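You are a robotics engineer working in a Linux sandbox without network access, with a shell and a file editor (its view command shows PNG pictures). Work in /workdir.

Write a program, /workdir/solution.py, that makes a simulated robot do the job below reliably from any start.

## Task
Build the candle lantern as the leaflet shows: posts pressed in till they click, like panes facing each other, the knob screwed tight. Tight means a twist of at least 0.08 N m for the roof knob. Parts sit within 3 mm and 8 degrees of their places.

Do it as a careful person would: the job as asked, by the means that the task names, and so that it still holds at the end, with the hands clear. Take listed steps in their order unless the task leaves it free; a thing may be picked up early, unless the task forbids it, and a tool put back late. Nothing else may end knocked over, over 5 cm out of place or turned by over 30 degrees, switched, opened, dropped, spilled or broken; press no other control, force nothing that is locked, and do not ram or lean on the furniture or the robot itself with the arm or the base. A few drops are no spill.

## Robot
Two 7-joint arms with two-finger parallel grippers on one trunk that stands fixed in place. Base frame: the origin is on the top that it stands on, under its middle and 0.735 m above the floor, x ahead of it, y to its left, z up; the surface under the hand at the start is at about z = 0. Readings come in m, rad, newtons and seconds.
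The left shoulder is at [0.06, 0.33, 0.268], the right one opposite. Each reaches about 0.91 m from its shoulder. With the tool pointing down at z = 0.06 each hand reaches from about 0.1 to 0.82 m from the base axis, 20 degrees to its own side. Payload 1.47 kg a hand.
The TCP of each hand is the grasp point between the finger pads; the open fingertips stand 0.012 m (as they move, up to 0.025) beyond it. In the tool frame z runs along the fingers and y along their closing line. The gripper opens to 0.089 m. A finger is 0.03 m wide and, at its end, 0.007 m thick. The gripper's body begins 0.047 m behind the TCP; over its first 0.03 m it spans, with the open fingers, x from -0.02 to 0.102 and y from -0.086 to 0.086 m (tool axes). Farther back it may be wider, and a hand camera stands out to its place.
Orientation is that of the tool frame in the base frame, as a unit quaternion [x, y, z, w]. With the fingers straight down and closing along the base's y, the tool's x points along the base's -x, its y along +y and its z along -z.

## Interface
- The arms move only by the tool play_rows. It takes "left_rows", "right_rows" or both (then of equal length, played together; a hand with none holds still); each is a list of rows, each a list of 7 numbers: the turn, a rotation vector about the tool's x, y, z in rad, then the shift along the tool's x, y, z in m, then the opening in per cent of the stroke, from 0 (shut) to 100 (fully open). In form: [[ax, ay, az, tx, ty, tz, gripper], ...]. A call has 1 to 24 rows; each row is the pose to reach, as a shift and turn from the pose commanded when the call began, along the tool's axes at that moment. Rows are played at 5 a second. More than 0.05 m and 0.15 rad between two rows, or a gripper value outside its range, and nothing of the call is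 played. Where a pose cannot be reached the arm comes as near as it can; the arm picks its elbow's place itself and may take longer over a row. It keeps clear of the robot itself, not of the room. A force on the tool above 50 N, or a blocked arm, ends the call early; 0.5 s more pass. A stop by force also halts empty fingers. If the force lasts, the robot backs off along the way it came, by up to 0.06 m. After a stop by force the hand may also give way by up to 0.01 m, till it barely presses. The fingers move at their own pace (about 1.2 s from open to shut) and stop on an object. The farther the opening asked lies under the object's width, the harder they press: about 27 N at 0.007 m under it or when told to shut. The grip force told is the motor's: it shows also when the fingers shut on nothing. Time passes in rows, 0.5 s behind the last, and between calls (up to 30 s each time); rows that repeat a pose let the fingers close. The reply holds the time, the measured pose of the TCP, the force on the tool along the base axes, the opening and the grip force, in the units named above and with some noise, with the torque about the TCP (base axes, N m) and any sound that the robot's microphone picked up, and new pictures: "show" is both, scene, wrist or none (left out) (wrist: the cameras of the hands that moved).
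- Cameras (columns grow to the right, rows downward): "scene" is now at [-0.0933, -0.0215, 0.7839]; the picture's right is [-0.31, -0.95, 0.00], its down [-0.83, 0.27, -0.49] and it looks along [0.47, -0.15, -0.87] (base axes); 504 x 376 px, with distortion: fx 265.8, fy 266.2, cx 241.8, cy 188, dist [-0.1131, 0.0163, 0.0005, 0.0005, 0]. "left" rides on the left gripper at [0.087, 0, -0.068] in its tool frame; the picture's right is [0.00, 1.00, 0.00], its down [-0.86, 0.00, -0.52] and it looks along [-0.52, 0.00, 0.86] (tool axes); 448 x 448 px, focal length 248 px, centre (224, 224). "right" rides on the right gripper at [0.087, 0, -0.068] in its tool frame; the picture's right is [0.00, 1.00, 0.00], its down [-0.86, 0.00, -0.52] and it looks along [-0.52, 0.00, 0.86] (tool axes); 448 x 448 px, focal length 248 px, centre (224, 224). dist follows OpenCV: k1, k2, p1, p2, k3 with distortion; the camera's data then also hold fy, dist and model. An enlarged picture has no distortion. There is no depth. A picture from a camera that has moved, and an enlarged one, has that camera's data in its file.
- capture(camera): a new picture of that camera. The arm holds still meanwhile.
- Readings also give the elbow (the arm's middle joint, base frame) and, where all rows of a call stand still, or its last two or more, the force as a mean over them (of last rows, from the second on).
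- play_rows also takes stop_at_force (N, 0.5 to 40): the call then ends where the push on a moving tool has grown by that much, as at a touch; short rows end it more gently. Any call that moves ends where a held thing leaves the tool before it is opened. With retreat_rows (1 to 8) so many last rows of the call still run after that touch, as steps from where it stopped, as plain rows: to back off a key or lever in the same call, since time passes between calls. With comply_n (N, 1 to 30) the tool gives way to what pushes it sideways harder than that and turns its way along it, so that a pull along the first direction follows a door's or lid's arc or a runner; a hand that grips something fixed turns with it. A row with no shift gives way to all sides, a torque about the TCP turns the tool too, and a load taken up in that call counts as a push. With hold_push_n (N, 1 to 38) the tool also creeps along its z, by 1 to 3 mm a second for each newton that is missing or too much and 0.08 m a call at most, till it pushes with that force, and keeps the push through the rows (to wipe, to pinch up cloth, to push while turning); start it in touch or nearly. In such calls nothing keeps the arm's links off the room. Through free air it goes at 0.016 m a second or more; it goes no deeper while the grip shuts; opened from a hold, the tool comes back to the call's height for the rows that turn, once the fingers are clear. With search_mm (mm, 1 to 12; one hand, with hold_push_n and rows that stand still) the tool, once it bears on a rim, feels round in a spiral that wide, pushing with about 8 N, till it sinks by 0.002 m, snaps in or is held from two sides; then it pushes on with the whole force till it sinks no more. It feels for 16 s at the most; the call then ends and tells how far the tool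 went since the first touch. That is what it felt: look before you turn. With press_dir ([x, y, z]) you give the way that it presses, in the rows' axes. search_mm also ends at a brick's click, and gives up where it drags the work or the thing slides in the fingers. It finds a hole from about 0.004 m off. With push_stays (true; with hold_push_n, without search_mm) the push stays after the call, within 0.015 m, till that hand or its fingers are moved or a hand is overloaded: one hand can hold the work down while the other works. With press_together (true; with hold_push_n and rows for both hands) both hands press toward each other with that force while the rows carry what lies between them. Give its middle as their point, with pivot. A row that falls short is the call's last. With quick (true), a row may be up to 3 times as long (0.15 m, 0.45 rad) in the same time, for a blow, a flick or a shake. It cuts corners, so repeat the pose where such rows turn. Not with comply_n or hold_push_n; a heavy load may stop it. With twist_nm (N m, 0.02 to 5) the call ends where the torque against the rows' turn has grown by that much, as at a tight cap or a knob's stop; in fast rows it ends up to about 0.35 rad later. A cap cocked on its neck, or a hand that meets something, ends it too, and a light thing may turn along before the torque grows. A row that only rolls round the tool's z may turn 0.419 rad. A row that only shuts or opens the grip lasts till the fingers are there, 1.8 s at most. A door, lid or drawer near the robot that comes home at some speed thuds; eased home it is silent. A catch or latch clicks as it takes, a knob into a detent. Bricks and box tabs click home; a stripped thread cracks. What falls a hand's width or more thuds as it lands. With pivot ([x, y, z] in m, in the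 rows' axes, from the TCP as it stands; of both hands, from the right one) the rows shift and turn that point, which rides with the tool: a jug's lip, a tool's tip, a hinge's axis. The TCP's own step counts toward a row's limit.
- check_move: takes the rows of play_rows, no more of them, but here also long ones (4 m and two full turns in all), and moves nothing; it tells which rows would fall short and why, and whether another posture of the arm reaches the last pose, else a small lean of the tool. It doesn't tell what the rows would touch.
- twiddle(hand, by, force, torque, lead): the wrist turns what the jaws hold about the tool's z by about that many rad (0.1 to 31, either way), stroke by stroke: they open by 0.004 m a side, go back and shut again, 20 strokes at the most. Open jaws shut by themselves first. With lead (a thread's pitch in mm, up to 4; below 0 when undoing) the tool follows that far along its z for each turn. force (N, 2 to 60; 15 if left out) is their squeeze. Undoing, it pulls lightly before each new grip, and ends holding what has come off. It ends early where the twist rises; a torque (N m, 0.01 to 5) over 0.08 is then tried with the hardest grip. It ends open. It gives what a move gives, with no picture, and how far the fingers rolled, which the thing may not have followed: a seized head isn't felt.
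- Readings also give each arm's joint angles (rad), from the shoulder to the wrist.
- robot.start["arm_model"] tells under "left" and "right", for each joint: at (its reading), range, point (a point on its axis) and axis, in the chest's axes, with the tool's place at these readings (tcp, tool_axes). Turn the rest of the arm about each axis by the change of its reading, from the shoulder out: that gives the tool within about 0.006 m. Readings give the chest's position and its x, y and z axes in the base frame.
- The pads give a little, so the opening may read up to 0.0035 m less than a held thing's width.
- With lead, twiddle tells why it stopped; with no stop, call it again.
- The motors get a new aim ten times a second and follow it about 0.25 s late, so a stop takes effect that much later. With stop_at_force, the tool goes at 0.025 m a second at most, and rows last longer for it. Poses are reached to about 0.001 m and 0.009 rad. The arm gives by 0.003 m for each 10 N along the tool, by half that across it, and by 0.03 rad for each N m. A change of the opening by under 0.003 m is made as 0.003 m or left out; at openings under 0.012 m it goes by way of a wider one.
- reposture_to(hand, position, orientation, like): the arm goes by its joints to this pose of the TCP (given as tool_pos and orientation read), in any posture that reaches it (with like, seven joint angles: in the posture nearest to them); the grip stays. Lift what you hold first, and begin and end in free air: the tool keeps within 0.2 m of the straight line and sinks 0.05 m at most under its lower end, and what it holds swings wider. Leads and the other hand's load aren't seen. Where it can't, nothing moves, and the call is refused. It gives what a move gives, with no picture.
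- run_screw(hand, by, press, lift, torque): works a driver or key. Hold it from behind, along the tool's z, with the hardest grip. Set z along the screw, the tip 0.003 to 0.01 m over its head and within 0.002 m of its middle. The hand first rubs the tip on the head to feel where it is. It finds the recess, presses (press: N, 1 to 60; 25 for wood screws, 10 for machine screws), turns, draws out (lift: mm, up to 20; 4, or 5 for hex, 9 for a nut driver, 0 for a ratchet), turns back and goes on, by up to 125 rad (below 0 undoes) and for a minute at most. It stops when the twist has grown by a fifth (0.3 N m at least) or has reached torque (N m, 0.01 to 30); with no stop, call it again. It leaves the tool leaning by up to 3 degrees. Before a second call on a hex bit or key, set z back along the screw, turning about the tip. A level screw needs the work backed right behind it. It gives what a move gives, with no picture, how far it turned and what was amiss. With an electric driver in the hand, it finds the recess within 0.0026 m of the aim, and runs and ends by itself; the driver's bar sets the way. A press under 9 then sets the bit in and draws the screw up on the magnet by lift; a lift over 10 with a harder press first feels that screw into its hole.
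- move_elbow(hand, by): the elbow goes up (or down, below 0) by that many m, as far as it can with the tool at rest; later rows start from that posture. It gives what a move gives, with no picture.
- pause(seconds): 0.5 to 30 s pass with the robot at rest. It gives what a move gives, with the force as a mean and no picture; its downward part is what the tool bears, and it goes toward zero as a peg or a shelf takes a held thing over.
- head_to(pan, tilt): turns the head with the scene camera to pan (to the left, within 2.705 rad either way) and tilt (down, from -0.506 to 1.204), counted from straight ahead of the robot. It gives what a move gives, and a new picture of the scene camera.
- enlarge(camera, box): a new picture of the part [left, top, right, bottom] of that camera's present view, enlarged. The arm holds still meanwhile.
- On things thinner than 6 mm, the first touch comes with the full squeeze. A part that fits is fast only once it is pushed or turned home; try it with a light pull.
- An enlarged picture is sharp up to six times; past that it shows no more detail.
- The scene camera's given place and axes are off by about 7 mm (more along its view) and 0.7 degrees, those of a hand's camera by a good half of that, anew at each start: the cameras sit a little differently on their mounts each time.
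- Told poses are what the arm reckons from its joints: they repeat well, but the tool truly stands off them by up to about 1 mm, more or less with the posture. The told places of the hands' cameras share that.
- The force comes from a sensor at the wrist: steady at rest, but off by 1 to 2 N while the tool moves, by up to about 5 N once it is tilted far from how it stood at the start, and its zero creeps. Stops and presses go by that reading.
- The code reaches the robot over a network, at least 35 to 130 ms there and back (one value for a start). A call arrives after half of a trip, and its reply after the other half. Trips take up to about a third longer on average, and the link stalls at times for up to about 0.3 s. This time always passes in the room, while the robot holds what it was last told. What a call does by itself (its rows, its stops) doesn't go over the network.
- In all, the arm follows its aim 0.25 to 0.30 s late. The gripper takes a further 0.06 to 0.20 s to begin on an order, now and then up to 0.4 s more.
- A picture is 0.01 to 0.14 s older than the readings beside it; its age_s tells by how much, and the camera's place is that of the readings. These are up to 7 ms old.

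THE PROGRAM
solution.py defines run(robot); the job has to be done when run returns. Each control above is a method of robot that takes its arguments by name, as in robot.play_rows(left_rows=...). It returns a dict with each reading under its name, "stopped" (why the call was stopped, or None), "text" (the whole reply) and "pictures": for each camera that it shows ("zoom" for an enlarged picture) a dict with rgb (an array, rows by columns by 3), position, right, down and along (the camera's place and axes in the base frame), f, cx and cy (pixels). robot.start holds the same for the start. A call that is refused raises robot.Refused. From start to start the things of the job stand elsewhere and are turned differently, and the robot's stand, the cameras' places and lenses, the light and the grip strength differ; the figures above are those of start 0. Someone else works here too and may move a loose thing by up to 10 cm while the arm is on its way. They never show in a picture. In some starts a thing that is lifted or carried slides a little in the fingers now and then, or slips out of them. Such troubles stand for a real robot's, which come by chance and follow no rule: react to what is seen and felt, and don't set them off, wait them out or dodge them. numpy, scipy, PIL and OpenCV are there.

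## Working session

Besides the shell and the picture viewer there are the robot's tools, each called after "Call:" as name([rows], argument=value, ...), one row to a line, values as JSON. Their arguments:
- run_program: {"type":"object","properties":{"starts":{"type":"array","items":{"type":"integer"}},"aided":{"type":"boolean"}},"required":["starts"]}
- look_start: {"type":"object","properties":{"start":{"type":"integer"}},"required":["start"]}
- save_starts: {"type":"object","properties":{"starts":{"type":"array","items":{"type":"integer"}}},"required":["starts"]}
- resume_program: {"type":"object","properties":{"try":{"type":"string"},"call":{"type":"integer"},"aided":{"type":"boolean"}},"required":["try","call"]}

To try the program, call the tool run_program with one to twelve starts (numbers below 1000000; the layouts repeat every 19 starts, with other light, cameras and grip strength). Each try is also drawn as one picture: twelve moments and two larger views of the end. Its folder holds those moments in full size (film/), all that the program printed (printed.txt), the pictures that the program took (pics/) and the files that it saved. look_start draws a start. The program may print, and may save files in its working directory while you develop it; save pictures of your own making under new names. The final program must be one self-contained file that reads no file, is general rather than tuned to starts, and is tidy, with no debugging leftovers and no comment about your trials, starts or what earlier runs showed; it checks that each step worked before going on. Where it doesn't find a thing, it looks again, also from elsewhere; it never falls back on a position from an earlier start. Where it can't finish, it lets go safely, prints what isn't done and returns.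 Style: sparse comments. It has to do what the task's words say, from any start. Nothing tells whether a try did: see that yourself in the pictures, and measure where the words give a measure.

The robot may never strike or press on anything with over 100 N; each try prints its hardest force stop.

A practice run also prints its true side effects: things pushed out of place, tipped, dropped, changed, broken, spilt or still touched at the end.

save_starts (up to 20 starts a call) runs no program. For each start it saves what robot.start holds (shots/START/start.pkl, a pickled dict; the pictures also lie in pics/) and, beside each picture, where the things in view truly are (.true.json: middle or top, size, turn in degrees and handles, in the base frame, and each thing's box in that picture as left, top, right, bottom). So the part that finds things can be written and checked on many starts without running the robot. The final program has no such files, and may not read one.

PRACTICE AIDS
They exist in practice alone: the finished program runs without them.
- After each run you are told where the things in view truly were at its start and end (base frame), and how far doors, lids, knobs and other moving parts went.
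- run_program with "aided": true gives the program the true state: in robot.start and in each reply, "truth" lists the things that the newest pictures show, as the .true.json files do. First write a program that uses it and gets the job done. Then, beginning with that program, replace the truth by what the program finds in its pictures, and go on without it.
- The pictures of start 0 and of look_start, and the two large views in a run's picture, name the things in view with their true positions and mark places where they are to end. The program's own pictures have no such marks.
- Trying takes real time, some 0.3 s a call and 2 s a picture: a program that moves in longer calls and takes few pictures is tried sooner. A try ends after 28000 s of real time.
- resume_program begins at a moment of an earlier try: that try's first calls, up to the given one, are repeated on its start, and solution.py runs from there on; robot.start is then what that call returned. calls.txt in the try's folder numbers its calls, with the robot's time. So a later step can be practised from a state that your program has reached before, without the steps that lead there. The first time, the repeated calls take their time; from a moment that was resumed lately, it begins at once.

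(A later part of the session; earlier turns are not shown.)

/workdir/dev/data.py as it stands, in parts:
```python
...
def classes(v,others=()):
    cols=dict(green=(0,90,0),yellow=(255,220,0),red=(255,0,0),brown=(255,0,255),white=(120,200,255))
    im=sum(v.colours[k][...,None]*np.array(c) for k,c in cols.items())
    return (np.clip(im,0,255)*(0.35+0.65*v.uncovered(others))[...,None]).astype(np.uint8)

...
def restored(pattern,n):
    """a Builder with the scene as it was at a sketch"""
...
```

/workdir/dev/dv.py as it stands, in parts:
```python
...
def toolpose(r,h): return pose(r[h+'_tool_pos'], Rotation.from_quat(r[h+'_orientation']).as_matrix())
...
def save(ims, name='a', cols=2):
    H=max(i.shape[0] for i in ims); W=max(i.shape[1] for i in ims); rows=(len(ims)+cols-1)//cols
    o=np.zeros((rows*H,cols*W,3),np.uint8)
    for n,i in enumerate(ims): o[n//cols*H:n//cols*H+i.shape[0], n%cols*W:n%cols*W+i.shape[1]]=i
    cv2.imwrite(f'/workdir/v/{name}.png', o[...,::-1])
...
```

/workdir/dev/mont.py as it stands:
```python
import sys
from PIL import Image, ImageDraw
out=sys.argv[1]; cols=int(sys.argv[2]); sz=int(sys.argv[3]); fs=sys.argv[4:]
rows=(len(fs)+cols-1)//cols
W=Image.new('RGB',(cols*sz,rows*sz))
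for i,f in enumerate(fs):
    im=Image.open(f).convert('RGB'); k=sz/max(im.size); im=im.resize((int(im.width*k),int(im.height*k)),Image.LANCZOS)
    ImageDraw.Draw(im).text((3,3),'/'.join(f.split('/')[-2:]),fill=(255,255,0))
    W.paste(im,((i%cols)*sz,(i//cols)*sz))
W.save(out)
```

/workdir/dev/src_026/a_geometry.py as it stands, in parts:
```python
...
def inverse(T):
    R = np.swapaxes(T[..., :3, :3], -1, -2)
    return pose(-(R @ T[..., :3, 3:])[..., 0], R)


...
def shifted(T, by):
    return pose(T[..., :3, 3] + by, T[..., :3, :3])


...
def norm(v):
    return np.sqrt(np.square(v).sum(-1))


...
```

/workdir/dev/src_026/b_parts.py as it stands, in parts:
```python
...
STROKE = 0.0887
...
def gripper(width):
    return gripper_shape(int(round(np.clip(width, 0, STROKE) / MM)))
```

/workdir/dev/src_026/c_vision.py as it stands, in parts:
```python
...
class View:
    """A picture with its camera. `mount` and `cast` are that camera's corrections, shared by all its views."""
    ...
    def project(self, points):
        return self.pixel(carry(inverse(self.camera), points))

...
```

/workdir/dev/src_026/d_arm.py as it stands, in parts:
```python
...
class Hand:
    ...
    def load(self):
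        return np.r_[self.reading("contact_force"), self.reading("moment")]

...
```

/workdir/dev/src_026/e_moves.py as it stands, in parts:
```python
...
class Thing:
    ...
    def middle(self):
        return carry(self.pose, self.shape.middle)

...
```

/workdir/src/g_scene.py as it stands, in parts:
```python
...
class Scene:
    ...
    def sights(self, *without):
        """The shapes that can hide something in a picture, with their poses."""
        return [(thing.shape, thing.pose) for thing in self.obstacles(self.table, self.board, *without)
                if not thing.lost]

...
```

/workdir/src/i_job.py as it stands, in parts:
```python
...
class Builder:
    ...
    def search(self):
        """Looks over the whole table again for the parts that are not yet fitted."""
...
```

Call:
run_program(starts=[200,201,202,203,204,205,206,207,208,209], aided=true)

```text
start 200: the program ran to its end; ended at 2568 s after 1237 calls; force stops 1, the hardest at 67 N; side effects: none; picture: runs/028_start200/film.png
truly, at the start (base frame, m): red candle middle [0.152, 0.22, 0.009], turned -38.0 degrees; orange lantern pane middle [0.62, -0.092, 0.059], turned 0.0 degrees; orange lantern pane middle [0.735, 0.038, 0.059], turned 0.0 degrees; white lantern pane middle [0.735, -0.092, 0.059], turned 0.0 degrees; white lantern pane middle [0.62, 0.038, 0.059], turned 0.0 degrees; lantern roof middle [0.2, -0.08, 0.035], turned 0.0 degrees; lantern post middle [0.16, 0.055, 0.071], turned 0.0 degrees; lantern post middle [0.22, 0.055, 0.071], turned 0.0 degrees; lantern post middle [0.28, 0.055, 0.071], turned 0.0 degrees; lantern post middle [0.34, 0.055, 0.071], turned 0.0 degrees; roof knob middle [0.325, -0.13, 0.025], turned 0.0 degrees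; lantern base middle [0.46, -0.03, 0.022], turned 0.0 degrees; green work board middle [0.46, -0.02, 0.014], turned 0.0 degrees; lantern leaflet middle [0.763, 0.275, 0.133], turned 2.0 degrees
truly, at the end (base frame, m): orange lantern pane middle [0.461, -0.069, 0.079], turned -180.0 degrees; white lantern pane middle [0.734, -0.083, 0.058], turned 0.0 degrees; white lantern pane middle [0.418, -0.028, 0.079], turned -90.0 degrees; lantern roof middle [0.46, -0.028, 0.155], turned 2.0 degrees; lantern post middle [0.502, -0.07, 0.077], turned -90.0 degrees; lantern post middle [0.418, 0.014, 0.077], turned 0.0 degrees; lantern post middle [0.418, -0.07, 0.077], turned -90.0 degrees; roof knob middle [0.46, -0.028, 0.187], turned -53.0 degrees
candle:3; orange pane:3; orange pane:5; white pane:2; white pane:4 FAILED; roof:2; knob:4; Not done: white pane.

start 201: the program ran to its end; ended at 1411 s after 807 calls; force stops 0; side effects: none; picture: runs/028_start201/film.png
truly, at the start (base frame, m): red candle middle [0.335, -0.05, 0.018], turned 0.0 degrees; orange lantern pane middle [0.62, -0.092, 0.059], turned 0.0 degrees; orange lantern pane middle [0.735, 0.038, 0.059], turned 0.0 degrees; white lantern pane middle [0.735, -0.092, 0.059], turned 0.0 degrees; white lantern pane middle [0.62, 0.038, 0.059], turned 0.0 degrees; lantern roof middle [0.2, -0.08, 0.035], turned 0.0 degrees; lantern post middle [0.16, 0.055, 0.071], turned 0.0 degrees; lantern post middle [0.22, 0.055, 0.071], turned 0.0 degrees; lantern post middle [0.28, 0.055, 0.071], turned 0.0 degrees; lantern post middle [0.34, 0.055, 0.071], turned 0.0 degrees; roof knob middle [0.439, 0.207, 0.014], turned -161.0 degrees; lantern base middle [0.46, -0.03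, 0.022], turned 0.0 degrees; green work board middle [0.46, -0.02, 0.014], turned 0.0 degrees; lantern leaflet middle [0.83, 0.255, 0.133], turned 3.0 degrees
truly, at the end (base frame, m): red candle middle [0.459, -0.03, 0.038], turned -17.0 degrees; orange lantern pane middle [0.459, 0.011, 0.079], turned 0.0 degrees; orange lantern pane middle [0.46, -0.073, 0.079], turned 0.0 degrees; white lantern pane middle [0.502, -0.031, 0.079], turned 90.0 degrees; white lantern pane middle [0.734, 0.08, 0.021], turned -93.0 degrees; lantern roof middle [0.46, -0.03, 0.155], turned 0.0 degrees; lantern post middle [0.502, -0.072, 0.077], turned -90.0 degrees; lantern post middle [0.418, 0.012, 0.077], turned 0.0 degrees; lantern post middle [0.502, 0.012, 0.077], turned -90.0 degrees; lantern post middle [0.418, -0.072, 0.077], turned 0.0 degrees; roof knob middle [0.714, -0.025, 0.025], turned -82.0 degrees
orange pane:2; white pane:4 FAILED; roof:2; Not done: white pane, knob.

start 202: the program ran to its end; ended at 1476 s after 804 calls; force stops 0; side effects: none; picture: runs/028_start202/film.png
truly, at the start (base frame, m): red candle middle [0.335, -0.05, 0.018], turned 0.0 degrees; orange lantern pane middle [0.62, -0.092, 0.059], turned 0.0 degrees; orange lantern pane middle [0.735, 0.038, 0.059], turned 0.0 degrees; white lantern pane middle [0.735, -0.092, 0.059], turned 0.0 degrees; white lantern pane middle [0.62, 0.038, 0.059], turned 0.0 degrees; lantern roof middle [0.2, -0.08, 0.035], turned 0.0 degrees; lantern post middle [0.16, 0.055, 0.071], turned 0.0 degrees; lantern post middle [0.22, 0.055, 0.071], turned 0.0 degrees; lantern post middle [0.28, 0.055, 0.071], turned 0.0 degrees; lantern post middle [0.34, 0.055, 0.071],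 turned 0.0 degrees; roof knob middle [0.139, 0.106, 0.025], turned -52.0 degrees; lantern base middle [0.46, -0.03, 0.022], turned 0.0 degrees; green work board middle [0.46, -0.02, 0.014], turned 0.0 degrees; lantern leaflet middle [0.775, 0.25, 0.133], turned -1.0 degrees
truly, at the end (base frame, m): red candle middle [0.46, -0.029, 0.038], turned 29.0 degrees; orange lantern pane middle [0.46, -0.072, 0.079], turned 0.0 degrees; white lantern pane middle [0.838, -0.144, 0.009], turned 95.0 degrees; lantern roof middle [0.46, -0.03, 0.155], turned 0.0 degrees; lantern post middle [0.418, 0.012, 0.077], turned 0.0 degrees; lantern post middle [0.418, -0.072, 0.077], turned 0.0 degrees; lantern post middle [0.502, -0.072, 0.077], turned 0.0 degrees; roof knob middle [0.053, 0.107, 0.013], turned -75.0 degrees
orange pane:2; orange pane:2; white pane:4 FAILED; roof:3; knob:6 FAILED; Not done: white pane, knob.

start 203: the program ran to its end; ended at 691 s after 323 calls; force stops 0; side effects: none; picture: runs/028_start203/film.png
truly, at the start (base frame, m): red candle middle [0.288, 0.138, 0.015], turned 77.0 degrees; orange lantern pane middle [0.62, -0.092, 0.059], turned 0.0 degrees; orange lantern pane middle [0.735, 0.038, 0.059], turned 0.0 degrees; white lantern pane middle [0.735, -0.092, 0.059], turned 0.0 degrees; white lantern pane middle [0.62, 0.038, 0.059], turned 0.0 degrees; lantern roof middle [0.2, -0.08, 0.035], turned 0.0 degrees; lantern post middle [0.16, 0.055, 0.071], turned 0.0 degrees; lantern post middle [0.22, 0.055, 0.071], turned 0.0 degrees; lantern post middle [0.28, 0.055, 0.071], turned 0.0 degrees; lantern post middle [0.34, 0.055, 0.071], turned 0.0 degrees; roof knob middle [0.565, 0.212, 0.013], turned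 -35.0 degrees; lantern base middle [0.46, -0.03, 0.022], turned 0.0 degrees; green work board middle [0.46, -0.02, 0.014], turned 0.0 degrees
truly, at the end (base frame, m): red candle middle [0.459, -0.03, 0.038], turned 86.0 degrees; orange lantern pane middle [0.62, -0.092, 0.059], turned 0.0 degrees; orange lantern pane middle [0.735, 0.038, 0.059], turned 0.0 degrees; white lantern pane middle [0.735, -0.092, 0.059], turned 0.0 degrees; white lantern pane middle [0.62, 0.038, 0.059], turned 0.0 degrees; lantern roof middle [0.2, -0.08, 0.035], turned 0.0 degrees; lantern post middle [0.336, -0.069, 0.018], turned -103.0 degrees; lantern post middle [0.502, 0.012, 0.077], turned -90.0 degrees; lantern post middle [0.418, 0.012, 0.077], turned 2.0 degrees; lantern post middle [0.502, -0.072, 0.077], turned 0.0 degrees; roof knob middle [0.565, 0.212, 0.013], turned -35.0 degrees
post:4 FAILED; Stopped: gave up.
Not done: post, orange pane, orange pane, white pane, white pane, roof, knob.

start 204: the program ran to its end; ended at 1849 s after 1049 calls; force stops 2, the hardest at 61 N; side effects: none; picture: runs/028_start204/film.png
truly, at the start (base frame, m): red candle middle [0.335, -0.05, 0.018], turned 0.0 degrees; orange lantern pane middle [0.62, -0.092, 0.059], turned 0.0 degrees; orange lantern pane middle [0.735, 0.038, 0.059], turned 0.0 degrees; white lantern pane middle [0.735, -0.092, 0.059], turned 0.0 degrees; white lantern pane middle [0.62, 0.038, 0.059], turned 0.0 degrees; lantern roof middle [0.2, -0.08, 0.035], turned 0.0 degrees; lantern post middle [0.16, 0.055, 0.071], turned 0.0 degrees; lantern post middle [0.22, 0.055, 0.071], turned 0.0 degrees; lantern post middle [0.28, 0.055, 0.071], turned 0.0 degrees; lantern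 post middle [0.34, 0.055, 0.071], turned 0.0 degrees; roof knob middle [0.331, 0.214, 0.016], turned -116.0 degrees; lantern base middle [0.46, -0.03, 0.022], turned 0.0 degrees; green work board middle [0.46, -0.02, 0.014], turned 0.0 degrees; lantern leaflet middle [0.738, 0.264, 0.133], turned 0.0 degrees
truly, at the end (base frame, m): red candle middle [0.46, -0.03, 0.038], turned -12.0 degrees; orange lantern pane middle [0.46, 0.011, 0.079], turned 0.0 degrees; orange lantern pane middle [0.666, 0.049, 0.057], turned -10.0 degrees; white lantern pane middle [0.551, -0.034, 0.021], turned -180.0 degrees; white lantern pane middle [0.62, 0.037, 0.058], turned 0.0 degrees; lantern roof middle [0.46, -0.03, 0.155], turned 0.0 degrees; lantern post middle [0.418, -0.072, 0.077], turned -90.0 degrees; lantern post middle [0.502, -0.072, 0.077], turned -90.0 degrees; lantern post middle [0.418, 0.012, 0.077], turned 0.0 degrees; lantern post middle [0.502, 0.012, 0.077], turned 1.0 degrees; roof knob middle [0.194, -0.044, 0.025], turned 70.0 degrees
candle:2; orange pane:4 FAILED; white pane:3 FAILED; white pane:4 FAILED; knob:8 FAILED; Stopped: the knob does not go in.
Not done: orange pane, white pane, white pane, knob.

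start 205: the program ran to its end; ended at 1278 s after 682 calls; force stops 0; side effects: none; picture: runs/028_start205/film.png
truly, at the start (base frame, m): red candle middle [0.539, 0.121, 0.018], turned -87.0 degrees; orange lantern pane middle [0.62, -0.092, 0.059], turned 0.0 degrees; orange lantern pane middle [0.735, 0.038, 0.059], turned 0.0 degrees; white lantern pane middle [0.735, -0.092, 0.059], turned 0.0 degrees; white lantern pane middle [0.62, 0.038, 0.059], turned 0.0 degrees; lantern roof middle [0.2, -0.08, 0.035], turned 0.0 degrees; lantern post middle [0.16, 0.055, 0.071], turned 0.0 degrees; lantern post middle [0.22, 0.055, 0.071], turned 0.0 degrees; lantern post middle [0.28, 0.055, 0.071], turned 0.0 degrees; lantern post middle [0.34, 0.055, 0.071], turned 0.0 degrees; roof knob middle [0.325, -0.13, 0.025], turned 0.0 degrees; lantern base middle [0.46, -0.03, 0.022], turned 0.0 degrees; green work board middle [0.46, -0.02, 0.014], turned 0.0 degrees
truly, at the end (base frame, m): red candle middle [0.459, -0.029, 0.038], turned -100.0 degrees; orange lantern pane middle [0.46, 0.011, 0.079], turned 0.0 degrees; orange lantern pane middle [0.46, -0.071, 0.079], turned 0.0 degrees; white lantern pane middle [0.417, -0.03, 0.079], turned -90.0 degrees; white lantern pane middle [0.502, -0.029, 0.079], turned -90.0 degrees; lantern roof middle [0.459, -0.03, 0.155], turned 1.0 degrees; lantern post middle [0.418, 0.012, 0.077], turned 0.0 degrees; lantern post middle [0.502, 0.012, 0.077], turned 90.0 degrees; lantern post middle [0.418, -0.072, 0.077], turned 0.0 degrees; lantern post middle [0.502, -0.072, 0.077], turned 0.0 degrees; roof knob middle [0.459, -0.03, 0.187], turned 19.0 degrees
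orange pane:2; orange pane:2; white pane:2; roof:2; The lantern is built.

start 206: the program ran to its end; ended at 2490 s after 1223 calls; force stops 0; side effects: none; picture: runs/028_start206/film.png
truly, at the start (base frame, m): red candle middle [0.381, 0.185, 0.009], turned 98.0 degrees; orange lantern pane middle [0.62, -0.092, 0.059], turned 0.0 degrees; orange lantern pane middle [0.735, 0.038, 0.059], turned 0.0 degrees; white lantern pane middle [0.735, -0.092, 0.059], turned 0.0 degrees; white lantern pane middle [0.62, 0.038, 0.059], turned 0.0 degrees; lantern roof middle [0.2, -0.08, 0.035], turned 0.0 degrees; lantern post middle [0.16, 0.055, 0.071], turned 0.0 degrees; lantern post middle [0.22, 0.055, 0.071], turned 0.0 degrees; lantern post middle [0.28, 0.055, 0.071], turned 0.0 degrees; lantern post middle [0.34, 0.055, 0.071], turned 0.0 degrees; roof knob middle [0.325, -0.13, 0.025], turned 0.0 degrees; lantern base middle [0.46, -0.03, 0.022], turned 0.0 degrees; green work board middle [0.46, -0.02, 0.014], turned 0.0 degrees; lantern leaflet middle [0.793, 0.261, 0.133], turned -5.0 degrees
truly, at the end (base frame, m): red candle middle [0.46, -0.031, 0.038], turned 77.0 degrees; orange lantern pane middle [0.457, -0.096, 0.044], turned 90.0 degrees; orange lantern pane middle [0.734, 0.037, 0.058], turned 0.0 degrees; white lantern pane middle [0.459, 0.012, 0.079], turned 0.0 degrees; white lantern pane middle [0.46, -0.072, 0.079], turned -180.0 degrees; lantern roof middle [0.46, -0.03, 0.155], turned 1.0 degrees; lantern post middle [0.418, -0.072, 0.077], turned 0.0 degrees; lantern post middle [0.418, 0.012, 0.077], turned -90.0 degrees; lantern post middle [0.502, 0.012, 0.077], turned 0.0 degrees; lantern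 post middle [0.502, -0.072, 0.077], turned 0.0 degrees; roof knob middle [0.46, -0.03, 0.187], turned 3.0 degrees
candle:2; orange pane:6 FAILED; orange pane:8 FAILED; white pane:2; Not done: orange pane, orange pane.

start 207: the program ran to its end; ended at 1529 s after 773 calls; force stops 0; side effects: none; picture: runs/028_start207/film.png
truly, at the start (base frame, m): red candle middle [0.412, 0.137, 0.015], turned -24.0 degrees; orange lantern pane middle [0.62, -0.092, 0.059], turned 0.0 degrees; orange lantern pane middle [0.735, 0.038, 0.059], turned 0.0 degrees; white lantern pane middle [0.735, -0.092, 0.059], turned 0.0 degrees; white lantern pane middle [0.62, 0.038, 0.059], turned 0.0 degrees; lantern roof middle [0.2, -0.08, 0.035], turned 0.0 degrees; lantern post middle [0.16, 0.055, 0.071], turned 0.0 degrees; lantern post middle [0.22, 0.055, 0.071], turned 0.0 degrees; lantern post middle [0.28, 0.055, 0.071], turned 0.0 degrees; lantern post middle [0.34, 0.055, 0.071], turned 0.0 degrees; roof knob middle [0.299, 0.113, 0.025], turned -108.0 degrees; lantern base middle [0.46, -0.03, 0.022], turned 0.0 degrees; green work board middle [0.46, -0.02, 0.014], turned 0.0 degrees
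truly, at the end (base frame, m): red candle middle [0.46, -0.03, 0.038], turned -149.0 degrees; orange lantern pane middle [0.46, 0.012, 0.079], turned 0.0 degrees; orange lantern pane middle [0.755, 0.063, 0.046], turned 99.0 degrees; white lantern pane middle [0.418, -0.03, 0.079], turned -90.0 degrees; white lantern pane middle [0.502, -0.03, 0.079], turned -90.0 degrees; lantern roof middle [0.46, -0.03, 0.155], turned 1.0 degrees; lantern post middle [0.418, 0.012, 0.077], turned 0.0 degrees; lantern post middle [0.502, 0.012, 0.077], turned 90.0 degrees; lantern post middle [0.418, -0.072, 0.077], turned 0.0 degrees; lantern post middle [0.502, -0.072, 0.077], turned 0.0 degrees; roof knob middle [0.46, -0.03, 0.187], turned -75.0 degrees
orange pane:2; orange pane:4 FAILED; white pane:2; white pane:2; roof:2; Not done: orange pane.

start 208: the program ran to its end; ended at 2064 s after 1262 calls; force stops 0; side effects: none; picture: runs/028_start208/film.png
truly, at the start (base frame, m): red candle middle [0.335, -0.05, 0.018], turned 0.0 degrees; orange lantern pane middle [0.62, -0.092, 0.059], turned 0.0 degrees; orange lantern pane middle [0.735, 0.038, 0.059], turned 0.0 degrees; white lantern pane middle [0.735, -0.092, 0.059], turned 0.0 degrees; white lantern pane middle [0.62, 0.038, 0.059], turned 0.0 degrees; lantern roof middle [0.338, 0.156, 0.033], turned -6.0 degrees; lantern post middle [0.16, 0.055, 0.071], turned 0.0 degrees; lantern post middle [0.22, 0.055, 0.071], turned 0.0 degrees; lantern post middle [0.28, 0.055, 0.071], turned 0.0 degrees; lantern post middle [0.34, 0.055, 0.071], turned 0.0 degrees; roof knob middle [0.325, -0.13, 0.025], turned 0.0 degrees; lantern base middle [0.46, -0.03, 0.022], turned 0.0 degrees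; green work board middle [0.46, -0.02, 0.014], turned 0.0 degrees; lantern leaflet middle [0.792, 0.272, 0.133], turned 1.0 degrees
truly, at the end (base frame, m): red candle middle [0.46, -0.029, 0.038], turned 6.0 degrees; orange lantern pane middle [0.46, 0.012, 0.079], turned 0.0 degrees; orange lantern pane middle [0.831, -0.053, 0.01], turned 85.0 degrees; white lantern pane middle [0.501, -0.03, 0.079], turned -90.0 degrees; white lantern pane middle [0.418, -0.03, 0.079], turned -90.0 degrees; lantern roof middle [0.46, -0.029, 0.155], turned 0.0 degrees; lantern post middle [0.502, 0.012, 0.077], turned 0.0 degrees; lantern post middle [0.418, 0.012, 0.077], turned 0.0 degrees; lantern post middle [0.418, -0.072, 0.077], turned 0.0 degrees; lantern post middle [0.502, -0.072, 0.077], turned 0.0 degrees; roof knob middle [0.716, -0.025, 0.025], turned -122.0 degrees
orange pane:2; orange pane:4 FAILED; white pane:2; white pane:4; knob:8 FAILED; Not done: orange pane, knob.

start 209: the program ran to its end; ended at 1548 s after 754 calls; force stops 0; side effects: none; picture: runs/028_start209/film.png
truly, at the start (base frame, m): red candle middle [0.385, -0.05, 0.018], turned 0.0 degrees; orange lantern pane middle [0.67, -0.092, 0.059], turned 0.0 degrees; orange lantern pane middle [0.785, 0.038, 0.059], turned 0.0 degrees; white lantern pane middle [0.785, -0.092, 0.059], turned 0.0 degrees; white lantern pane middle [0.67, 0.038, 0.059], turned 0.0 degrees; lantern roof middle [0.25, -0.08, 0.035], turned 0.0 degrees; lantern post middle [0.21, 0.055, 0.071], turned 0.0 degrees; lantern post middle [0.27, 0.055, 0.071], turned 0.0 degrees; lantern post middle [0.33, 0.055, 0.071], turned 0.0 degrees; lantern post middle [0.39, 0.055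, 0.071], turned 0.0 degrees; roof knob middle [0.375, -0.13, 0.025], turned 0.0 degrees; lantern base middle [0.51, -0.03, 0.022], turned 0.0 degrees; green work board middle [0.51, -0.02, 0.014], turned 0.0 degrees; lantern leaflet middle [0.82, 0.263, 0.133], turned 5.0 degrees
truly, at the end (base frame, m): red candle middle [0.511, -0.03, 0.038], turned 11.0 degrees; orange lantern pane middle [0.511, 0.012, 0.079], turned 0.0 degrees; orange lantern pane middle [0.771, -0.018, 0.02], turned -7.0 degrees; white lantern pane middle [0.468, -0.03, 0.079], turned -90.0 degrees; white lantern pane middle [0.552, -0.03, 0.079], turned -90.0 degrees; lantern roof middle [0.51, -0.03, 0.155], turned 1.0 degrees; lantern post middle [0.468, 0.012, 0.077], turned 0.0 degrees; lantern post middle [0.552, 0.012, 0.077], turned 0.0 degrees; lantern post middle [0.552, -0.072, 0.077], turned -90.0 degrees; lantern post middle [0.468, -0.072, 0.077], turned 0.0 degrees; roof knob middle [0.51, -0.03, 0.187], turned 46.0 degrees
candle:2; orange pane:2; orange pane:4 FAILED; white pane:2; white pane:2; Not done: orange pane.
```

```bash
cd /workdir && cp dev/final_026.py solution.py && cat > dev/lg2.sh <<'E'
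#!/bin/bash
# the story of each part that had a trouble
for r in "$@"; do echo "=== $r"; python3 - $r <<'P'
import sys,re,os
L=open(f'/workdir/runs/{sys.argv[1]}/log.txt',errors='ignore').read().splitlines()
parts=[]; k=''
for l in L:
    l=re.sub(r'\s+',' ',l).strip(); w=l.split(' ',2)
    if len(w)<3: continue
    t=w[2]
    if t.startswith('sketch'): k=t.split()[1][:4]
    if t.startswith('PART'): parts.append([t[5:]])
    elif not parts: continue
    elif t.startswith('LOC'): parts[-1].append(k+re.sub(r'^LOC [a-z ]*?(lost )?\[',r' \1[',t).replace('TRUE off','e').replace('[ ','[').replace(' ]',']'))
    elif t.startswith('TROUBLE'): parts[-1].append('!'+re.sub(r'(the )?(orange |white )?(pane|knob|post|roof|candle) ?','',t[8:])[:60])
    elif t.startswith('plan '): parts[-1].append(('L' if ' left ' in t else 'R')+(' stage' if 'STAGE' in t else ' fit'))
for p in parts:
    n=sum(x.startswith('!') for x in p)
    if n>1 or sum('stage' in x for x in p)>2 or n and os.environ.get('ALL'):
        out=[]; seen=0
        for x in p:
            out.append(x)
            if x.startswith('!') and out.count(x)==2 and not os.environ.get('ALL'): out.append('...'); break
        print(' | '.join(out)[:int(os.environ.get('W',620))])
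P
done
E
chmod +x dev/lg2.sh; dev/lg2.sh 028_start20{0..9}
```

```text
=== 028_start200
orange pane | k028 [0.62 -0.093 0.059] tilt 1 e [0.2 -0.6 -0.2] tilt 2 | R fit | !DROP [ 0.62 -0.09 0.13] | k032 [0.621 -0.04 0.02] tilt 101 e [0.2 -0.7 0.4] tilt 102 | R stage | !is not where it was | k035 [0.651 -0.047 0.022] tilt 78 e [0.4 0.1 -0.] tilt 102 | R stage
orange pane | k041 [0.735 0.038 0.059] tilt 3 e [-0.1 0.1 -0.3] tilt 2 | L fit | !DROP [0.65 0.04 0.27] | k044 lost [0.675 0.032 0.035] tilt 89 e [12. -16.7 -22.1] tilt 15 | !was not found | k046 [0.663 0.049 0.057] tilt 15 e [0. -0.5 0.2] tilt 15 | L fit | !was not between the fingers | k048 lost [0.661 0.014 0.027] tilt 103 e [0.7 -0.6 0.] tilt 105 | !was not found | ...
white pane | k068 [0.735 -0.088 0.059] tilt 2 e [0.4 -0. -0.1] tilt 2 | R fit | !DROP [ 0.74 -0.09 0.12] | k070 lost [0.464 -0.067 0.18] tilt 2 e [46. -38.6 101.4] tilt 0 | !was not found | k072 lost [0.466 -0.092 0.063] tilt 8 e [48.4 -64.2 -16.1] tilt 0 | !was not found | ...
knob | k081 [0.326 -0.128 0.025] tilt 0 e [0. -0.5 -0.1] tilt 0 | R fit | !DROP [ 0.35 -0.11 0.24] | k084 [0.283 -0.213 0.015] tilt 96 e [0.1 0. 1.] tilt 96 | R stage | !the right arm was stopped: stopped in row 3 (right hand): th | k088 [0.286 -0.213 0.015] tilt 96 e [-0.5 -0.1 0.9] tilt 96 | L stage | k091 [0.29 -0.074 0.025] tilt 0 e [-0.2 -0.8 -0.3] tilt 0 | L fit
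=== 028_start201
white pane | k031 [0.62 0.037 0.059] tilt 3 e [0.2 0.2 0.8] tilt 3 | R fit | !DROP [0.62 0.04 0.14] | k033 [0.734 0.079 0.021] tilt 90 e [-0.2 -0.8 -0.] tilt 90 | !no hand can get at  | k034 [0.734 0.079 0.021] tilt 90 e [-0. -0.6 0.3] tilt 90 | !no hand can get at  | ...
knob | k046 [0.438 0.207 0.015] tilt 95 e [-0.5 -0.1 0.6] tilt 96 | L stage | k049 [0.289 -0.078 0.024] tilt 95 e [-0.2 -0.4 0.9] tilt 96 | R stage | k052 [0.714 -0.025 0.025] tilt 0 e [0.3 0. -0.4] tilt 0 | R stage | k055 [0.716 -0.025 0.025] tilt 0 e [-0.2 0.4 -0.4] tilt 0 | R stage | k058 [0.715 -0.026 0.025] tilt 0 e [-0.2 0.3 -0.2] tilt 0 | R stage | k061 [0.715 -0.025 0.025] tilt 0 e [0.2 -0. -0.2] tilt 0 | R stage | k064 [0.715 -0.024 0.025] tilt 1 e [0. 0.1 -0.3] tilt 0 | R stage | k067 [0.715 -0.024 0.025] tilt 1 e [0.5 -0.1 -0.3] tilt 0 | R stage
=== 028_start202
white pane | k038 [0.735 -0.092 0.059] tilt 2 e [0. 0.4 -0.4] tilt 3 | R fit | !DROP [ 0.72 -0.1 0.24] | k040 [0.838 -0.143 0.009] tilt 98 e [-0.4 0.9 0.4] tilt 99 | !no hand can get at  | k041 [0.838 -0.143 0.009] tilt 98 e [-0.2 0.8 0.4] tilt 99 | !no hand can get at  | ...
roof | k043 [0.2 -0.08 0.035] tilt 0 e [-0.1 0.2 0.4] tilt 0 | R fit | !is not where it was | k047 [0.274 -0.055 0.035] tilt 0 e [-0.3 0.5 0.3] tilt 0 | R fit | !DROP [ 0.28 -0.05 0.17] | k049 [0.273 -0.054 0.035] tilt 0 e [0.2 0.2 0.2] tilt 0 | L fit
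knob | k053 [0.139 0.106 0.025] tilt 0 e [-0.2 0.2 -0.4] tilt 0 | R fit | !DROP [0.14 0.11 0.08] | k054 [0.052 0.107 0.014] tilt 76 e [-1.1 -0.1 0.6] tilt 73 | !the left hand has no clear way to [-0.03 0.13 0.12] | k054 [0.052 0.107 0.014] tilt 76 e [-1.1 -0.1 0.6] tilt 73 | !the left hand has no clear way to [-0.01 0.13 0.07] | k054 [0.052 0.108 0.014] tilt 80 e [-1.3 0.5 0.8] tilt 73 | !the left hand has no clear way to [-0.03 0.13 0.12] | ...
=== 028_start203
post | k017 [0.16 0.055 0.071] tilt 0 e [0.3 -0.2 0.1] tilt 0 | R fit | !slipped out | k019 lost [0.305 0.047 0.022] tilt 93 e [-31.2 116.3 4.] tilt 90 | !was not found | k020 lost [0.285 0.049 0.028] tilt 90 e [-51.3 118.4 9.9] tilt 90 | !was not found | ...
=== 028_start204
orange pane | k027 [0.735 0.038 0.059] tilt 2 e [0.3 0. -0.3] tilt 2 | L fit | !DROP [0.64 0.08 0.33] | k029 [0.666 0.048 0.057] tilt 15 e [-0.1 -0.6 0.3] tilt 16 | !no hand can get at  | k030 [0.666 0.049 0.057] tilt 15 e [-0.1 -0.4 0.1] tilt 16 | !no hand can get at  | ...
white pane | k032 [0.62 0.037 0.059] tilt 4 e [-0. 0.3 0.5] tilt 4 | !no hand can get at  | k033 [0.62 0.037 0.059] tilt 4 e [0.3 0.4 0.6] tilt 4 | !no hand can get at  | ...
white pane | k035 [0.735 -0.092 0.059] tilt 2 e [0.5 0.1 -0.3] tilt 2 | R fit | !DROP [ 0.65 -0.05 0.2 ] | k037 [0.62 0.037 0.059] tilt 4 e [0.2 0.3 0.6] tilt 4 | !no hand can get at  | k038 [0.62 0.038 0.059] tilt 4 e [0.3 0.6 0.8] tilt 4 | !no hand can get at  | ...
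knob | k045 [0.331 0.213 0.016] tilt 0 e [0.2 -0.8 -0.4] tilt 0 | R fit | !DROP [0.33 0.22 0.25] | k047 [0.345 0.172 0.016] tilt 179 e [0.3 -0.1 -0.3] tilt 180 | L stage | k050 [0.191 -0.05 0.025] tilt 179 e [0. -0.3 -0.2] tilt 180 | L stage | !the left arm was stopped: stopped in row 1 (left hand): the  | k056 [0.192 -0.05 0.025] tilt 179 e [0.1 -0.5 -0.2] tilt 180 | L stage | k059 [0.191 -0.049 0.025] tilt 179 e [-0.5 0.3 0.1] tilt 180 | L stage | k062 [0.191 -0.049 0.025] tilt 179 e [-0.2 -0.1 -0.1] tilt 180 | L stage | k065 [0.191 -0.05 0.025] tilt 179 e [-0.2 0.4 -0.1] tilt 180 | L stage | k068 [0.19 -0.051 
=== 028_start205
=== 028_start206
orange pane | k024 [0.619 -0.092 0.059] tilt 2 e [-0.7 -0.4 -0.5] tilt 2 | L fit | !DROP [ 0.51 -0.09 0.28] | k028 [0.456 -0.084 0.055] tilt 25 e [-4.1 10. 9.9] tilt 90 | R fit | !is not where it was | k035 [0.459 -0.07 0.012] tilt 88 e [-1.1 24.4 -33.1] tilt 90 | !no hand can get at  | k037 lost [0.46 -0.072 0.024] tilt 90 e [-0.3 22.2 -21.4] tilt 90 | !was not found | k039 lost [0.461 -0.078 0.03] tilt 90 e [1.4 15.5 -15.2] tilt 90 | !was not found | ...
orange pane | k042 [0.734 0.038 0.059] tilt 1 e [-0.5 -0.3 -0.1] tilt 2 | L fit | !DROP [0.73 0.04 0.13] | k046 lost [0.463 -0.057 0.012] tilt 91 e [2.6 37.1 -33.5] tilt 90 | !was not found | k048 lost [0.46 -0.068 0.079] tilt 2 e [-0.2 25.7 33.9] tilt 90 | !was not found | ...
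=== 028_start207
orange pane | k027 [0.734 0.039 0.059] tilt 2 e [-0.5 0.7 -0.4] tilt 2 | L fit | !DROP [0.64 0.08 0.33] | k030 lost [0.756 0.04 0.031] tilt 93 e [1.3 -23. -14.8] tilt 90 | !was not found | k032 lost [0.755 0.056 0.045] tilt 84 e [-0.2 -7.4 -0.6] tilt 90 | !was not found | ...
=== 028_start208
orange pane | k027 [0.734 0.037 0.059] tilt 2 e [-0.7 -0.7 -0.4] tilt 2 | L fit | !DROP [0.71 0.05 0.21] | k029 [0.829 -0.053 0.011] tilt 79 e [-0.7 0.3 -0.1] tilt 100 | !no hand can get at  | k030 [0.829 -0.053 0.011] tilt 79 e [-0.8 -0.2 -0.4] tilt 100 | !no hand can get at  | ...
white pane | k038 [0.734 -0.093 0.059] tilt 1 e [-0.9 -1. -0.4] tilt 2 | R fit | !DROP [ 0.65 -0.05 0.23] | k042 [0.619 -0.036 0.059] tilt 0 e [11.2 -4.6 12.8] tilt 90 | R fit | !does not go in | k050 [0.619 -0.036 0.059] tilt 0 e [10.9 -3.9 12.6] tilt 90 | R fit | !does not go in | ...
knob | k066 [0.324 -0.13 0.025] tilt 0 e [-0.8 -0.2 -0.5] tilt 0 | L fit | !DROP [ 0.33 -0.14 0.12] | k068 [0.336 -0.108 0.023] tilt 72 e [-0.8 0.5 0.6] tilt 73 | R stage | k071 [0.29 -0.075 0.022] tilt 73 e [-0.8 0.7 0.4] tilt 73 | R stage | k074 [0.715 -0.025 0.025] tilt 0 e [-0.1 0.5 -0.5] tilt 0 | R stage | k077 [0.715 -0.025 0.025] tilt 0 e [-0.5 0.8 -0.5] tilt 0 | R stage | k080 [0.715 -0.025 0.025] tilt 0 e [-0.4 0.9 -0.5] tilt 0 | R stage | k083 [0.715 -0.025 0.025] tilt 0 e [-0.6 0.1 -0.4] tilt 0 | R stage | k086 [0.715 -0.024 0.025] tilt 0 e [-0.1 0.7 -0.4] tilt 0 | R stage
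=== 028_start209
orange pane | k026 [0.785 0.037 0.059] tilt 2 e [-0.2 -0.7 -0.4] tilt 2 | L fit | !DROP [0.77 0.05 0.26] | k028 [0.772 -0.018 0.02] tilt 79 e [0.6 0. -0.2] tilt 101 | !no hand can get at  | k031 [0.771 -0.018 0.02] tilt 79 e [0.3 0.4 -0.1] tilt 101 | !no hand can get at  | ...
```

```bash
cd /workdir && for r in 200 204; do grep -a -B7 "arm was stopped" runs/028_start$r/log.txt | grep -av "sketch\|  find \|plans" | sed -e 's/  */ /g' | cut -c1-330; done; grep -a -A14 "k050" runs/028_start204/log.txt | grep -a "plan \|gripped\|in hand" | sed -e 's/  */ /g' | cut -c1-200; grep -a -A60 "slipped out" runs/028_start203/log.txt | grep -a "post" | sed -e 's/  */ /g' | cut -c1-130 | head -3;  python3 dev/mont.py v/m.png 3 500 runs/028_start203/k018* runs/028_start203/k019*.jpg 2>/dev/null; ls runs/028_start203/ | grep jpg | tail -6; ls runs/028_start203/pics/*.png | xargs -n1 basename | tail -42 | head -14 | tr '\n' ' '
```

```text
2255 2759 hold [-1.79 -0.07 0.61 -0.41 0.49 -0.38 -1.68 0. 0. ] support 0.50
2255 2759 hold [-0.29 0.01 -0.28 -0.06 0.27 -0.1 0.03 0. 0. ] support 0.48
2255 2759 hold [ 0.02 -0.05 -0.47 -0.48 0.51 -0.36 0.48 0. 0. ] support 0.50
2255 2759 hold [-0.15 0.01 -0.35 -0.07 0.29 -0.1 0.22 0. 0. ] support 0.48
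2255 2759 hold [ 1.83 -0.04 -1.57 -0.54 0.52 -0.36 2.61 0. 0. ] support 0.50
2255 2759 in hand None [ 0.02 -0.05 -0.47 -0.48 0.51 -0.36 0.48 0. 0. ] support 0.50 0.50
2257 2762 TROUBLE the right arm was stopped: stopped in row 3 (right hand): the force on the tool passed its limit at 67 N (the readings are from after the stop); the commanded pose is now the measured one
1304 1813 hold [-0.36 -0.24 1.59 0.71 -0.37 0.22 -0.75 0. 0. ] support 0.45
1304 1813 hold [-0.88 -0.3 0.33 0.17 -0.25 -0.05 0.53 0. 0. ] support 0.43
1304 1813 hold [-1.41 -0.24 0.27 0.81 -0.37 0.23 0.94 0. 0. ] support 0.45
1304 1813 hold [ 0.02 -0.06 -0.02 -0.11 -0.43 0.1 11.16 0. 0. ] support 0.25
1304 1814 hold [-0.24 -0.25 -0.04 0.08 -0.84 0.22 11.36 0. 0. ] support 0.25
1304 1814 in hand None [ -3.62 -0.56 0.21 -3.5 -2.25 1.1 -23.14 0. 0. ] support 0.51 0.49
1307 1818 TROUBLE the left arm was stopped: stopped in row 1 (left hand): the force on the tool passed its limit at 61 N (the readings are from after the stop); the commanded pose is now the measured one
--
1712 2487 hold [-0.49 -0.17 1.57 0.71 -0.41 0.27 -1.06 0. 0. ] support 0.48
1712 2487 hold [-1. -0.24 0.37 0.22 -0.34 -0.09 0.18 0. 0. ] support 0.46
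1712 2487 hold [-1.47 -0.18 0.23 0.73 -0.43 0.28 0.6 0. 0. ] support 0.48
1712 2487 hold [-0.03 -0.05 -0. -0.12 -0.31 0.1 10.8 0. 0. ] support 0.25
1712 2487 hold [-0.67 -0.08 0.07 -0.52 -1.32 0.1 11.21 0. 0. ] support 0.26
1712 2487 in hand None [ 0.39 -0.11 -1.52 -3.46 -2.77 0.74 -24.95 0. 0. ] support 0.51 0.49
1714 2492 TROUBLE the left arm was stopped: stopped in row 1 (left hand): the force on the tool passed its limit at 60 N (the readings are from after the stop); the commanded pose is now the measured one
 421 788 TROUBLE the post slipped out
 474 844 find post p [422.4 -74.6 17.1] rv [-0.4 -3.7 -0.4] gain -4352 ratio -1.00 support 0.14 
 474 844 find post p [334.7 47.1 15.1] rv [ 70.8 -68.3 -71.1] gain 186 ratio 1.00 support 0.21 
k016_confirm_post.jpg
k017_find_post.jpg
k018_confirm_post.jpg
k019_find_post.jpg
k020_find_post.jpg
k021_find_post.jpg
162_zoom.png 166_zoom.png 169_zoom.png 173_zoom.png 182_zoom.png 183_zoom.png 184_zoom.png 205_zoom.png 208_zoom.png 211_zoom.png 215_zoom.png 225_zoom.png 226_zoom.png 227_zoom.png 
```

```bash
cd /workdir && grep -a -A45 "slipped out" runs/028_start203/log.txt | grep -a " post" | sed -e 's/  */ /g' | cut -c1-110 | head -3 >/dev/null; awk '/slipped out/{f=1} f&&/ find post/{print; n++} n==17{exit}' runs/028_start203/log.txt | sed -e 's/  */ /g' | cut -c18-110; ls runs/028_start203/pics/*_{left,right}.png | xargs -n1 basename | sed -n 9,14p | tr '\n' ' '; python3 dev/mont.py v/m.png 3 448 $(ls runs/028_start203/pics/*_{left,right}.png | sed -n 9,14p); grep -a -A400 "k084" runs/028_start200/log.txt | grep -a "plan \|gripped\|at grasp\|feel\|TROUBLE" | head -5 | sed -e 's/  */ /g' | cut -c1-200
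```

```text
t p [422.4 -74.6 17.1] rv [-0.4 -3.7 -0.4] gain -4352 ratio -1.00 support 0.14 
t p [334.7 47.1 15.1] rv [ 70.8 -68.3 -71.1] gain 186 ratio 1.00 support 0.21 
t p [335.5 65.8 22.9] rv [ 69.6 -69.4 -69.2] gain -117 ratio -0.57 support 0.19 
t p [162.3 47.8 16.9] rv [71.8 68.8 69.9] gain 182 ratio 1.00 support 0.19 
t p [162.8 48.2 20.7] rv [66.4 71.2 64.8] gain 34 ratio 1.00 support 0.23 
t p [222.8 47.7 15.1] rv [71.6 67.3 71.4] gain 138 ratio 1.00 support 0.22 
t p [222.6 50.9 21.8] rv [72.9 69.4 66.6] gain 90 ratio 1.00 support 0.17 
t p [277.4 47.4 14.7] rv [ 70.3 -67.8 -71.1] gain 27 ratio 1.00 support 0.19 
t p [277.6 47.4 14.6] rv [ 70.1 -67.2 -71.8] gain 28 ratio 1.00 support 0.18 
t p [223. 48.8 14.5] rv [73.8 65.1 73.8] gain 194 ratio 1.00 support 0.20 
t p [223.6 44.3 16.2] rv [92.7 50.1 93.2] gain -185 ratio -0.62 support 0.25 
t p [222.7 45.2 17.3] rv [50.8 79.1 50.7] gain -10 ratio -0.16 support 0.25 
t p [222.8 47.9 14.9] rv [72.7 66.7 72.4] gain 198 ratio 1.00 support 0.22 
t p [224. 44.4 21.8] rv [74.3 64.8 74.9] gain -502 ratio -0.91 support 0.22 
t p [233.5 48.4 14.8] rv [73.5 65.7 73.7] gain 79 ratio 1.00 support 0.21 
t p [222.8 48.1 15.3] rv [73.5 66.4 72.9] gain 200 ratio 1.00 support 0.24 
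t p [223.5 51.2 6.4] rv [79.1 60.7 80.7] gain 228 ratio 1.00 support 0.00 
268_right.png 273_right.png 276_right.png 285_left.png 288_left.png 291_left.png 2227 2729 plan knob right cost 5.13 STAGE p [ 0. 20. 31.4] rv [ 90.6 -90.6 52.5] -> table p [715. -25. 9.] rv [ 0. 0. 180.]
2240 2739 at grasp [-0.49 -0.87 -0.32 -0.29 -0.19 -0.22] [ 0.2 -0.9 -0.5 0.09 0.01 -0.02]
2242 2741 gripped 0.0272 23.0 [ 0. -1. -0.5 0.09 0. 0. ]
2257 2762 TROUBLE the right arm was stopped: stopped in row 3 (right hand): the force on the tool passed its limit at 67 N (the readings are from after the stop); the commanded pose is now the measure
2272 2780 feel [-0.48 0.14 23.62 -0.11 -0.36 0.29] [ 0. 0. -0.1 -0.02 0. 0. ]
```

View /workdir/v/m.png

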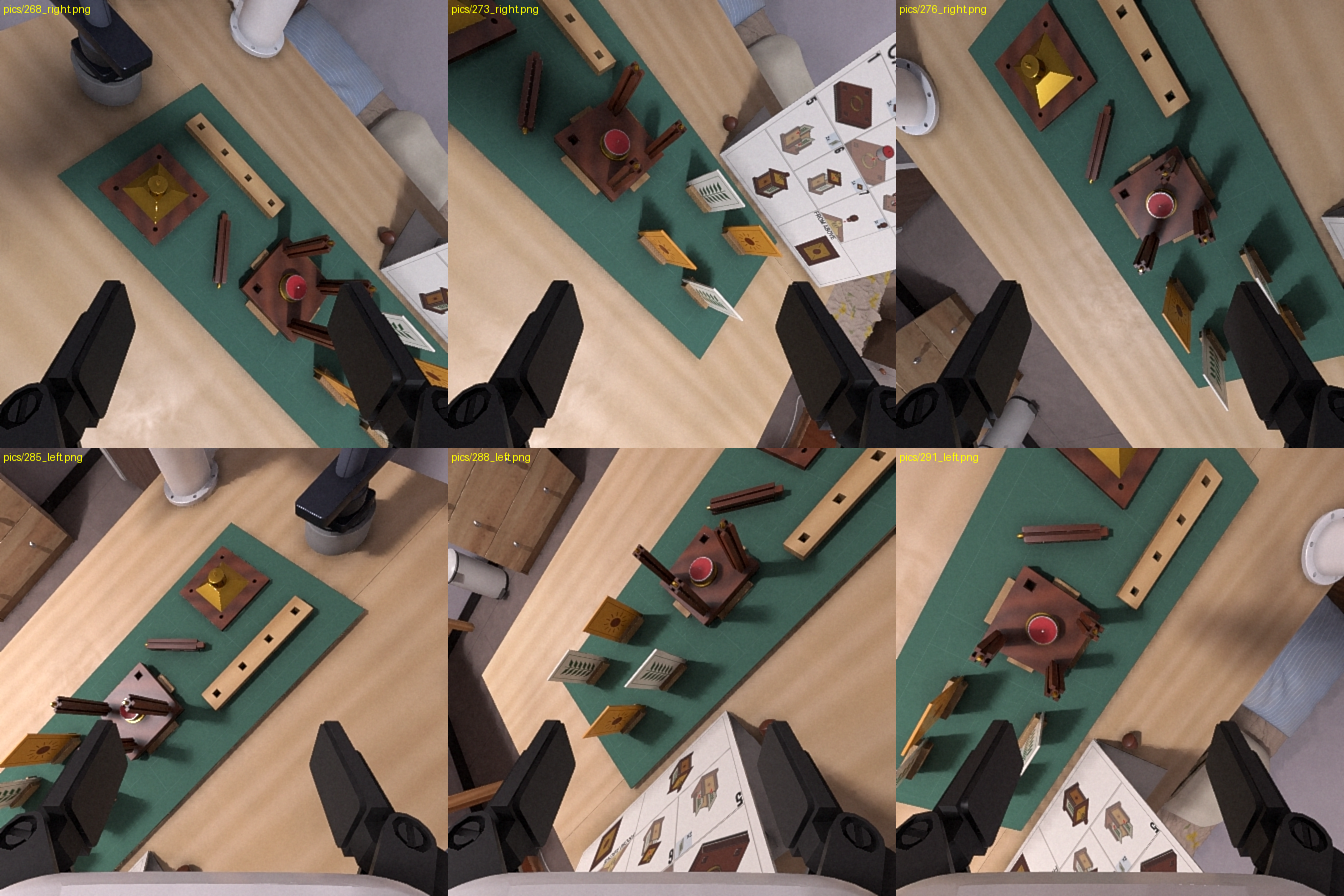

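```bash
cd /workdir/dev && cat ../runs/028_start203/pics/268_right.json | head -c 600; echo; ls ../runs/028_start203/pics/268*; cat > bench.py <<'E'
"""search cases from runs with drops"""
from data import *
import json,re
from PIL import Image
def cams(run_):
    cal={}
    for f in sorted(glob.glob(f'/workdir/runs/{run_}/k*.pkl')):
        d=pickle.load(open(f,'rb'))
        for v in d['views']:
            for side,h in zip(('left','right'),d['hands']):
                if norm(toolpose(h,side)[:3,3]-v['tool'][:3,3])<6e-3: cal.setdefault(side,(v['mount'],v['cast'],v['tool'][:3,3]-toolpose(h,side)[:3,3],inverse(v['told'])@v['tool']))
        if len(cal)==2: break
    return cal
def pic(f,cal):
    j=json.load(open(f[:-4]+'.json')); m,c,o,lens=cal[f[:-4].split('_')[-1]]
    j=dict(j,rgb=np.array(Image.open(f).convert('RGB'))); j['position']=np.array(j['position'])+o
    v=View(j,m,c); v.covers=[(gripper(STROKE),v.told@lens)]; return v
def cases(run_):
    R=f'/workdir/runs/{run_}'; L=open(R+'/log.txt',errors='ignore').read().splitlines(); cal=cams(run_)
    times=[float(l.split()[1]) for l in open(R+'/calls.txt') if l.split()[-1]=='capture']
    P=sorted([f for f in glob.glob(R+'/pics/*.png') if 'zoom' not in f and '/000_' not in f],key=lambda f:int(os.path.basename(f).split('_')[0]))
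    k=None; ev=None
    for l in L:
        m=re.search(r'sketch (k\d+)',l)
        if m: k=m.group(1)
        if 'TROUBLE DROP' in l or 'slipped out' in l: ev=dict(run=run_,k=k,t=float(l.split()[0]),cal=cal,at=[float(x) for x in re.findall(r'-?\d\.\d*',l)])
        m=re.search(r'LOC ([a-z ]+?) +(lost )?\[(.*?)\] tilt \d+ TRUE off \[(.*?)\] tilt (\d+)',l)
        if m and ev:
            i=np.searchsorted(times,ev['t']); ev.update(name=m.group(1),true=np.array(m.group(3).split(),float)-np.array(m.group(4).split(),float)/1000,tilt=int(m.group(5)),pics=P[i:i+6],after=k)
            yield ev; ev=None
def setup(c):
    b,V,d=restored(c['run']+'/'+c['k'],int(c['run'].split('start')[1])); sc=b.scene
    part=min((p for p in sc.parts if p.name==c['name'] and p.seat is None and p.pose is not None),key=lambda p:norm((p.pose-d['poses'][0])[:3,3]))
    part.before=part.pose
    if c['at']: part.pose=shifted(part.pose,np.array(c['at'])-part.middle)
    part.lost=True
    for h in b.hands: h.mount[:],h.cast[:],h.offset=c['cal'][h.side][:3]
    return b,part,[pic(f,c['cal']) for f in c['pics']]
if __name__=='__main__':
    import sys
    C=[c for r in sorted(glob.glob('/workdir/runs/0*')) if os.path.basename(r)[:3] in sys.argv[1:] for c in cases(os.path.basename(r))]
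    pickle.dump(C,open('cases.pkl','wb')); print(len(C))
E
python3 bench.py 028; python3 - <<'E'
from bench import *
C=pickle.load(open('cases.pkl','rb')); c=[c for c in C if c['name']=='post'][0]
b,part,V=setup(c); sc=b.scene
save([classes(v,sc.sights(part)) for v in V],cols=3)
print([ (t.name,t.middle.round(3)) for t in (sc.knob,sc.roof)], V[0].cast,V[3].cast)
for v in V:
    u=v.project(c['true']+[0,0,.009]).astype(int); p=v.soft[u[1]-2:u[1]+3,u[0]-2:u[0]+3].reshape(-1,3).mean(0); l=np.log(p+4)-v.cast; print(p.round(), 'warm %.2f cool %.2f'%(l[0]-l[1],l[2]-l[1]))
E
```

```text
{"position": [0.2925, -0.1813, 0.4033], "right": [0.6844, 0.6677, 0.2926], "down": [0.7273, -0.6537, -0.2092], "along": [0.0516, 0.356, -0.933], "f": 248.2, "cx": 224.0, "cy": 224.0, "age_s": 0.131}
../runs/028_start203/pics/268_right.json
../runs/028_start203/pics/268_right.png
43
[('knob', array([0.566, 0.213, 0.014])), ('roof', array([ 0.199, -0.08 ,  0.036]))] [-0.0431  0.      0.0605] [0.0065 0.     0.0235]
[70. 42. 37.] warm 0.53 cool -0.17
[27. 17. 17.] warm 0.45 cool -0.06
[68. 45. 43.] warm 0.43 cool -0.10
[111.  84.  82.] warm 0.26 cool -0.05
[69. 39. 33.] warm 0.51 cool -0.17
[76. 45. 39.] warm 0.49 cool -0.13
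```

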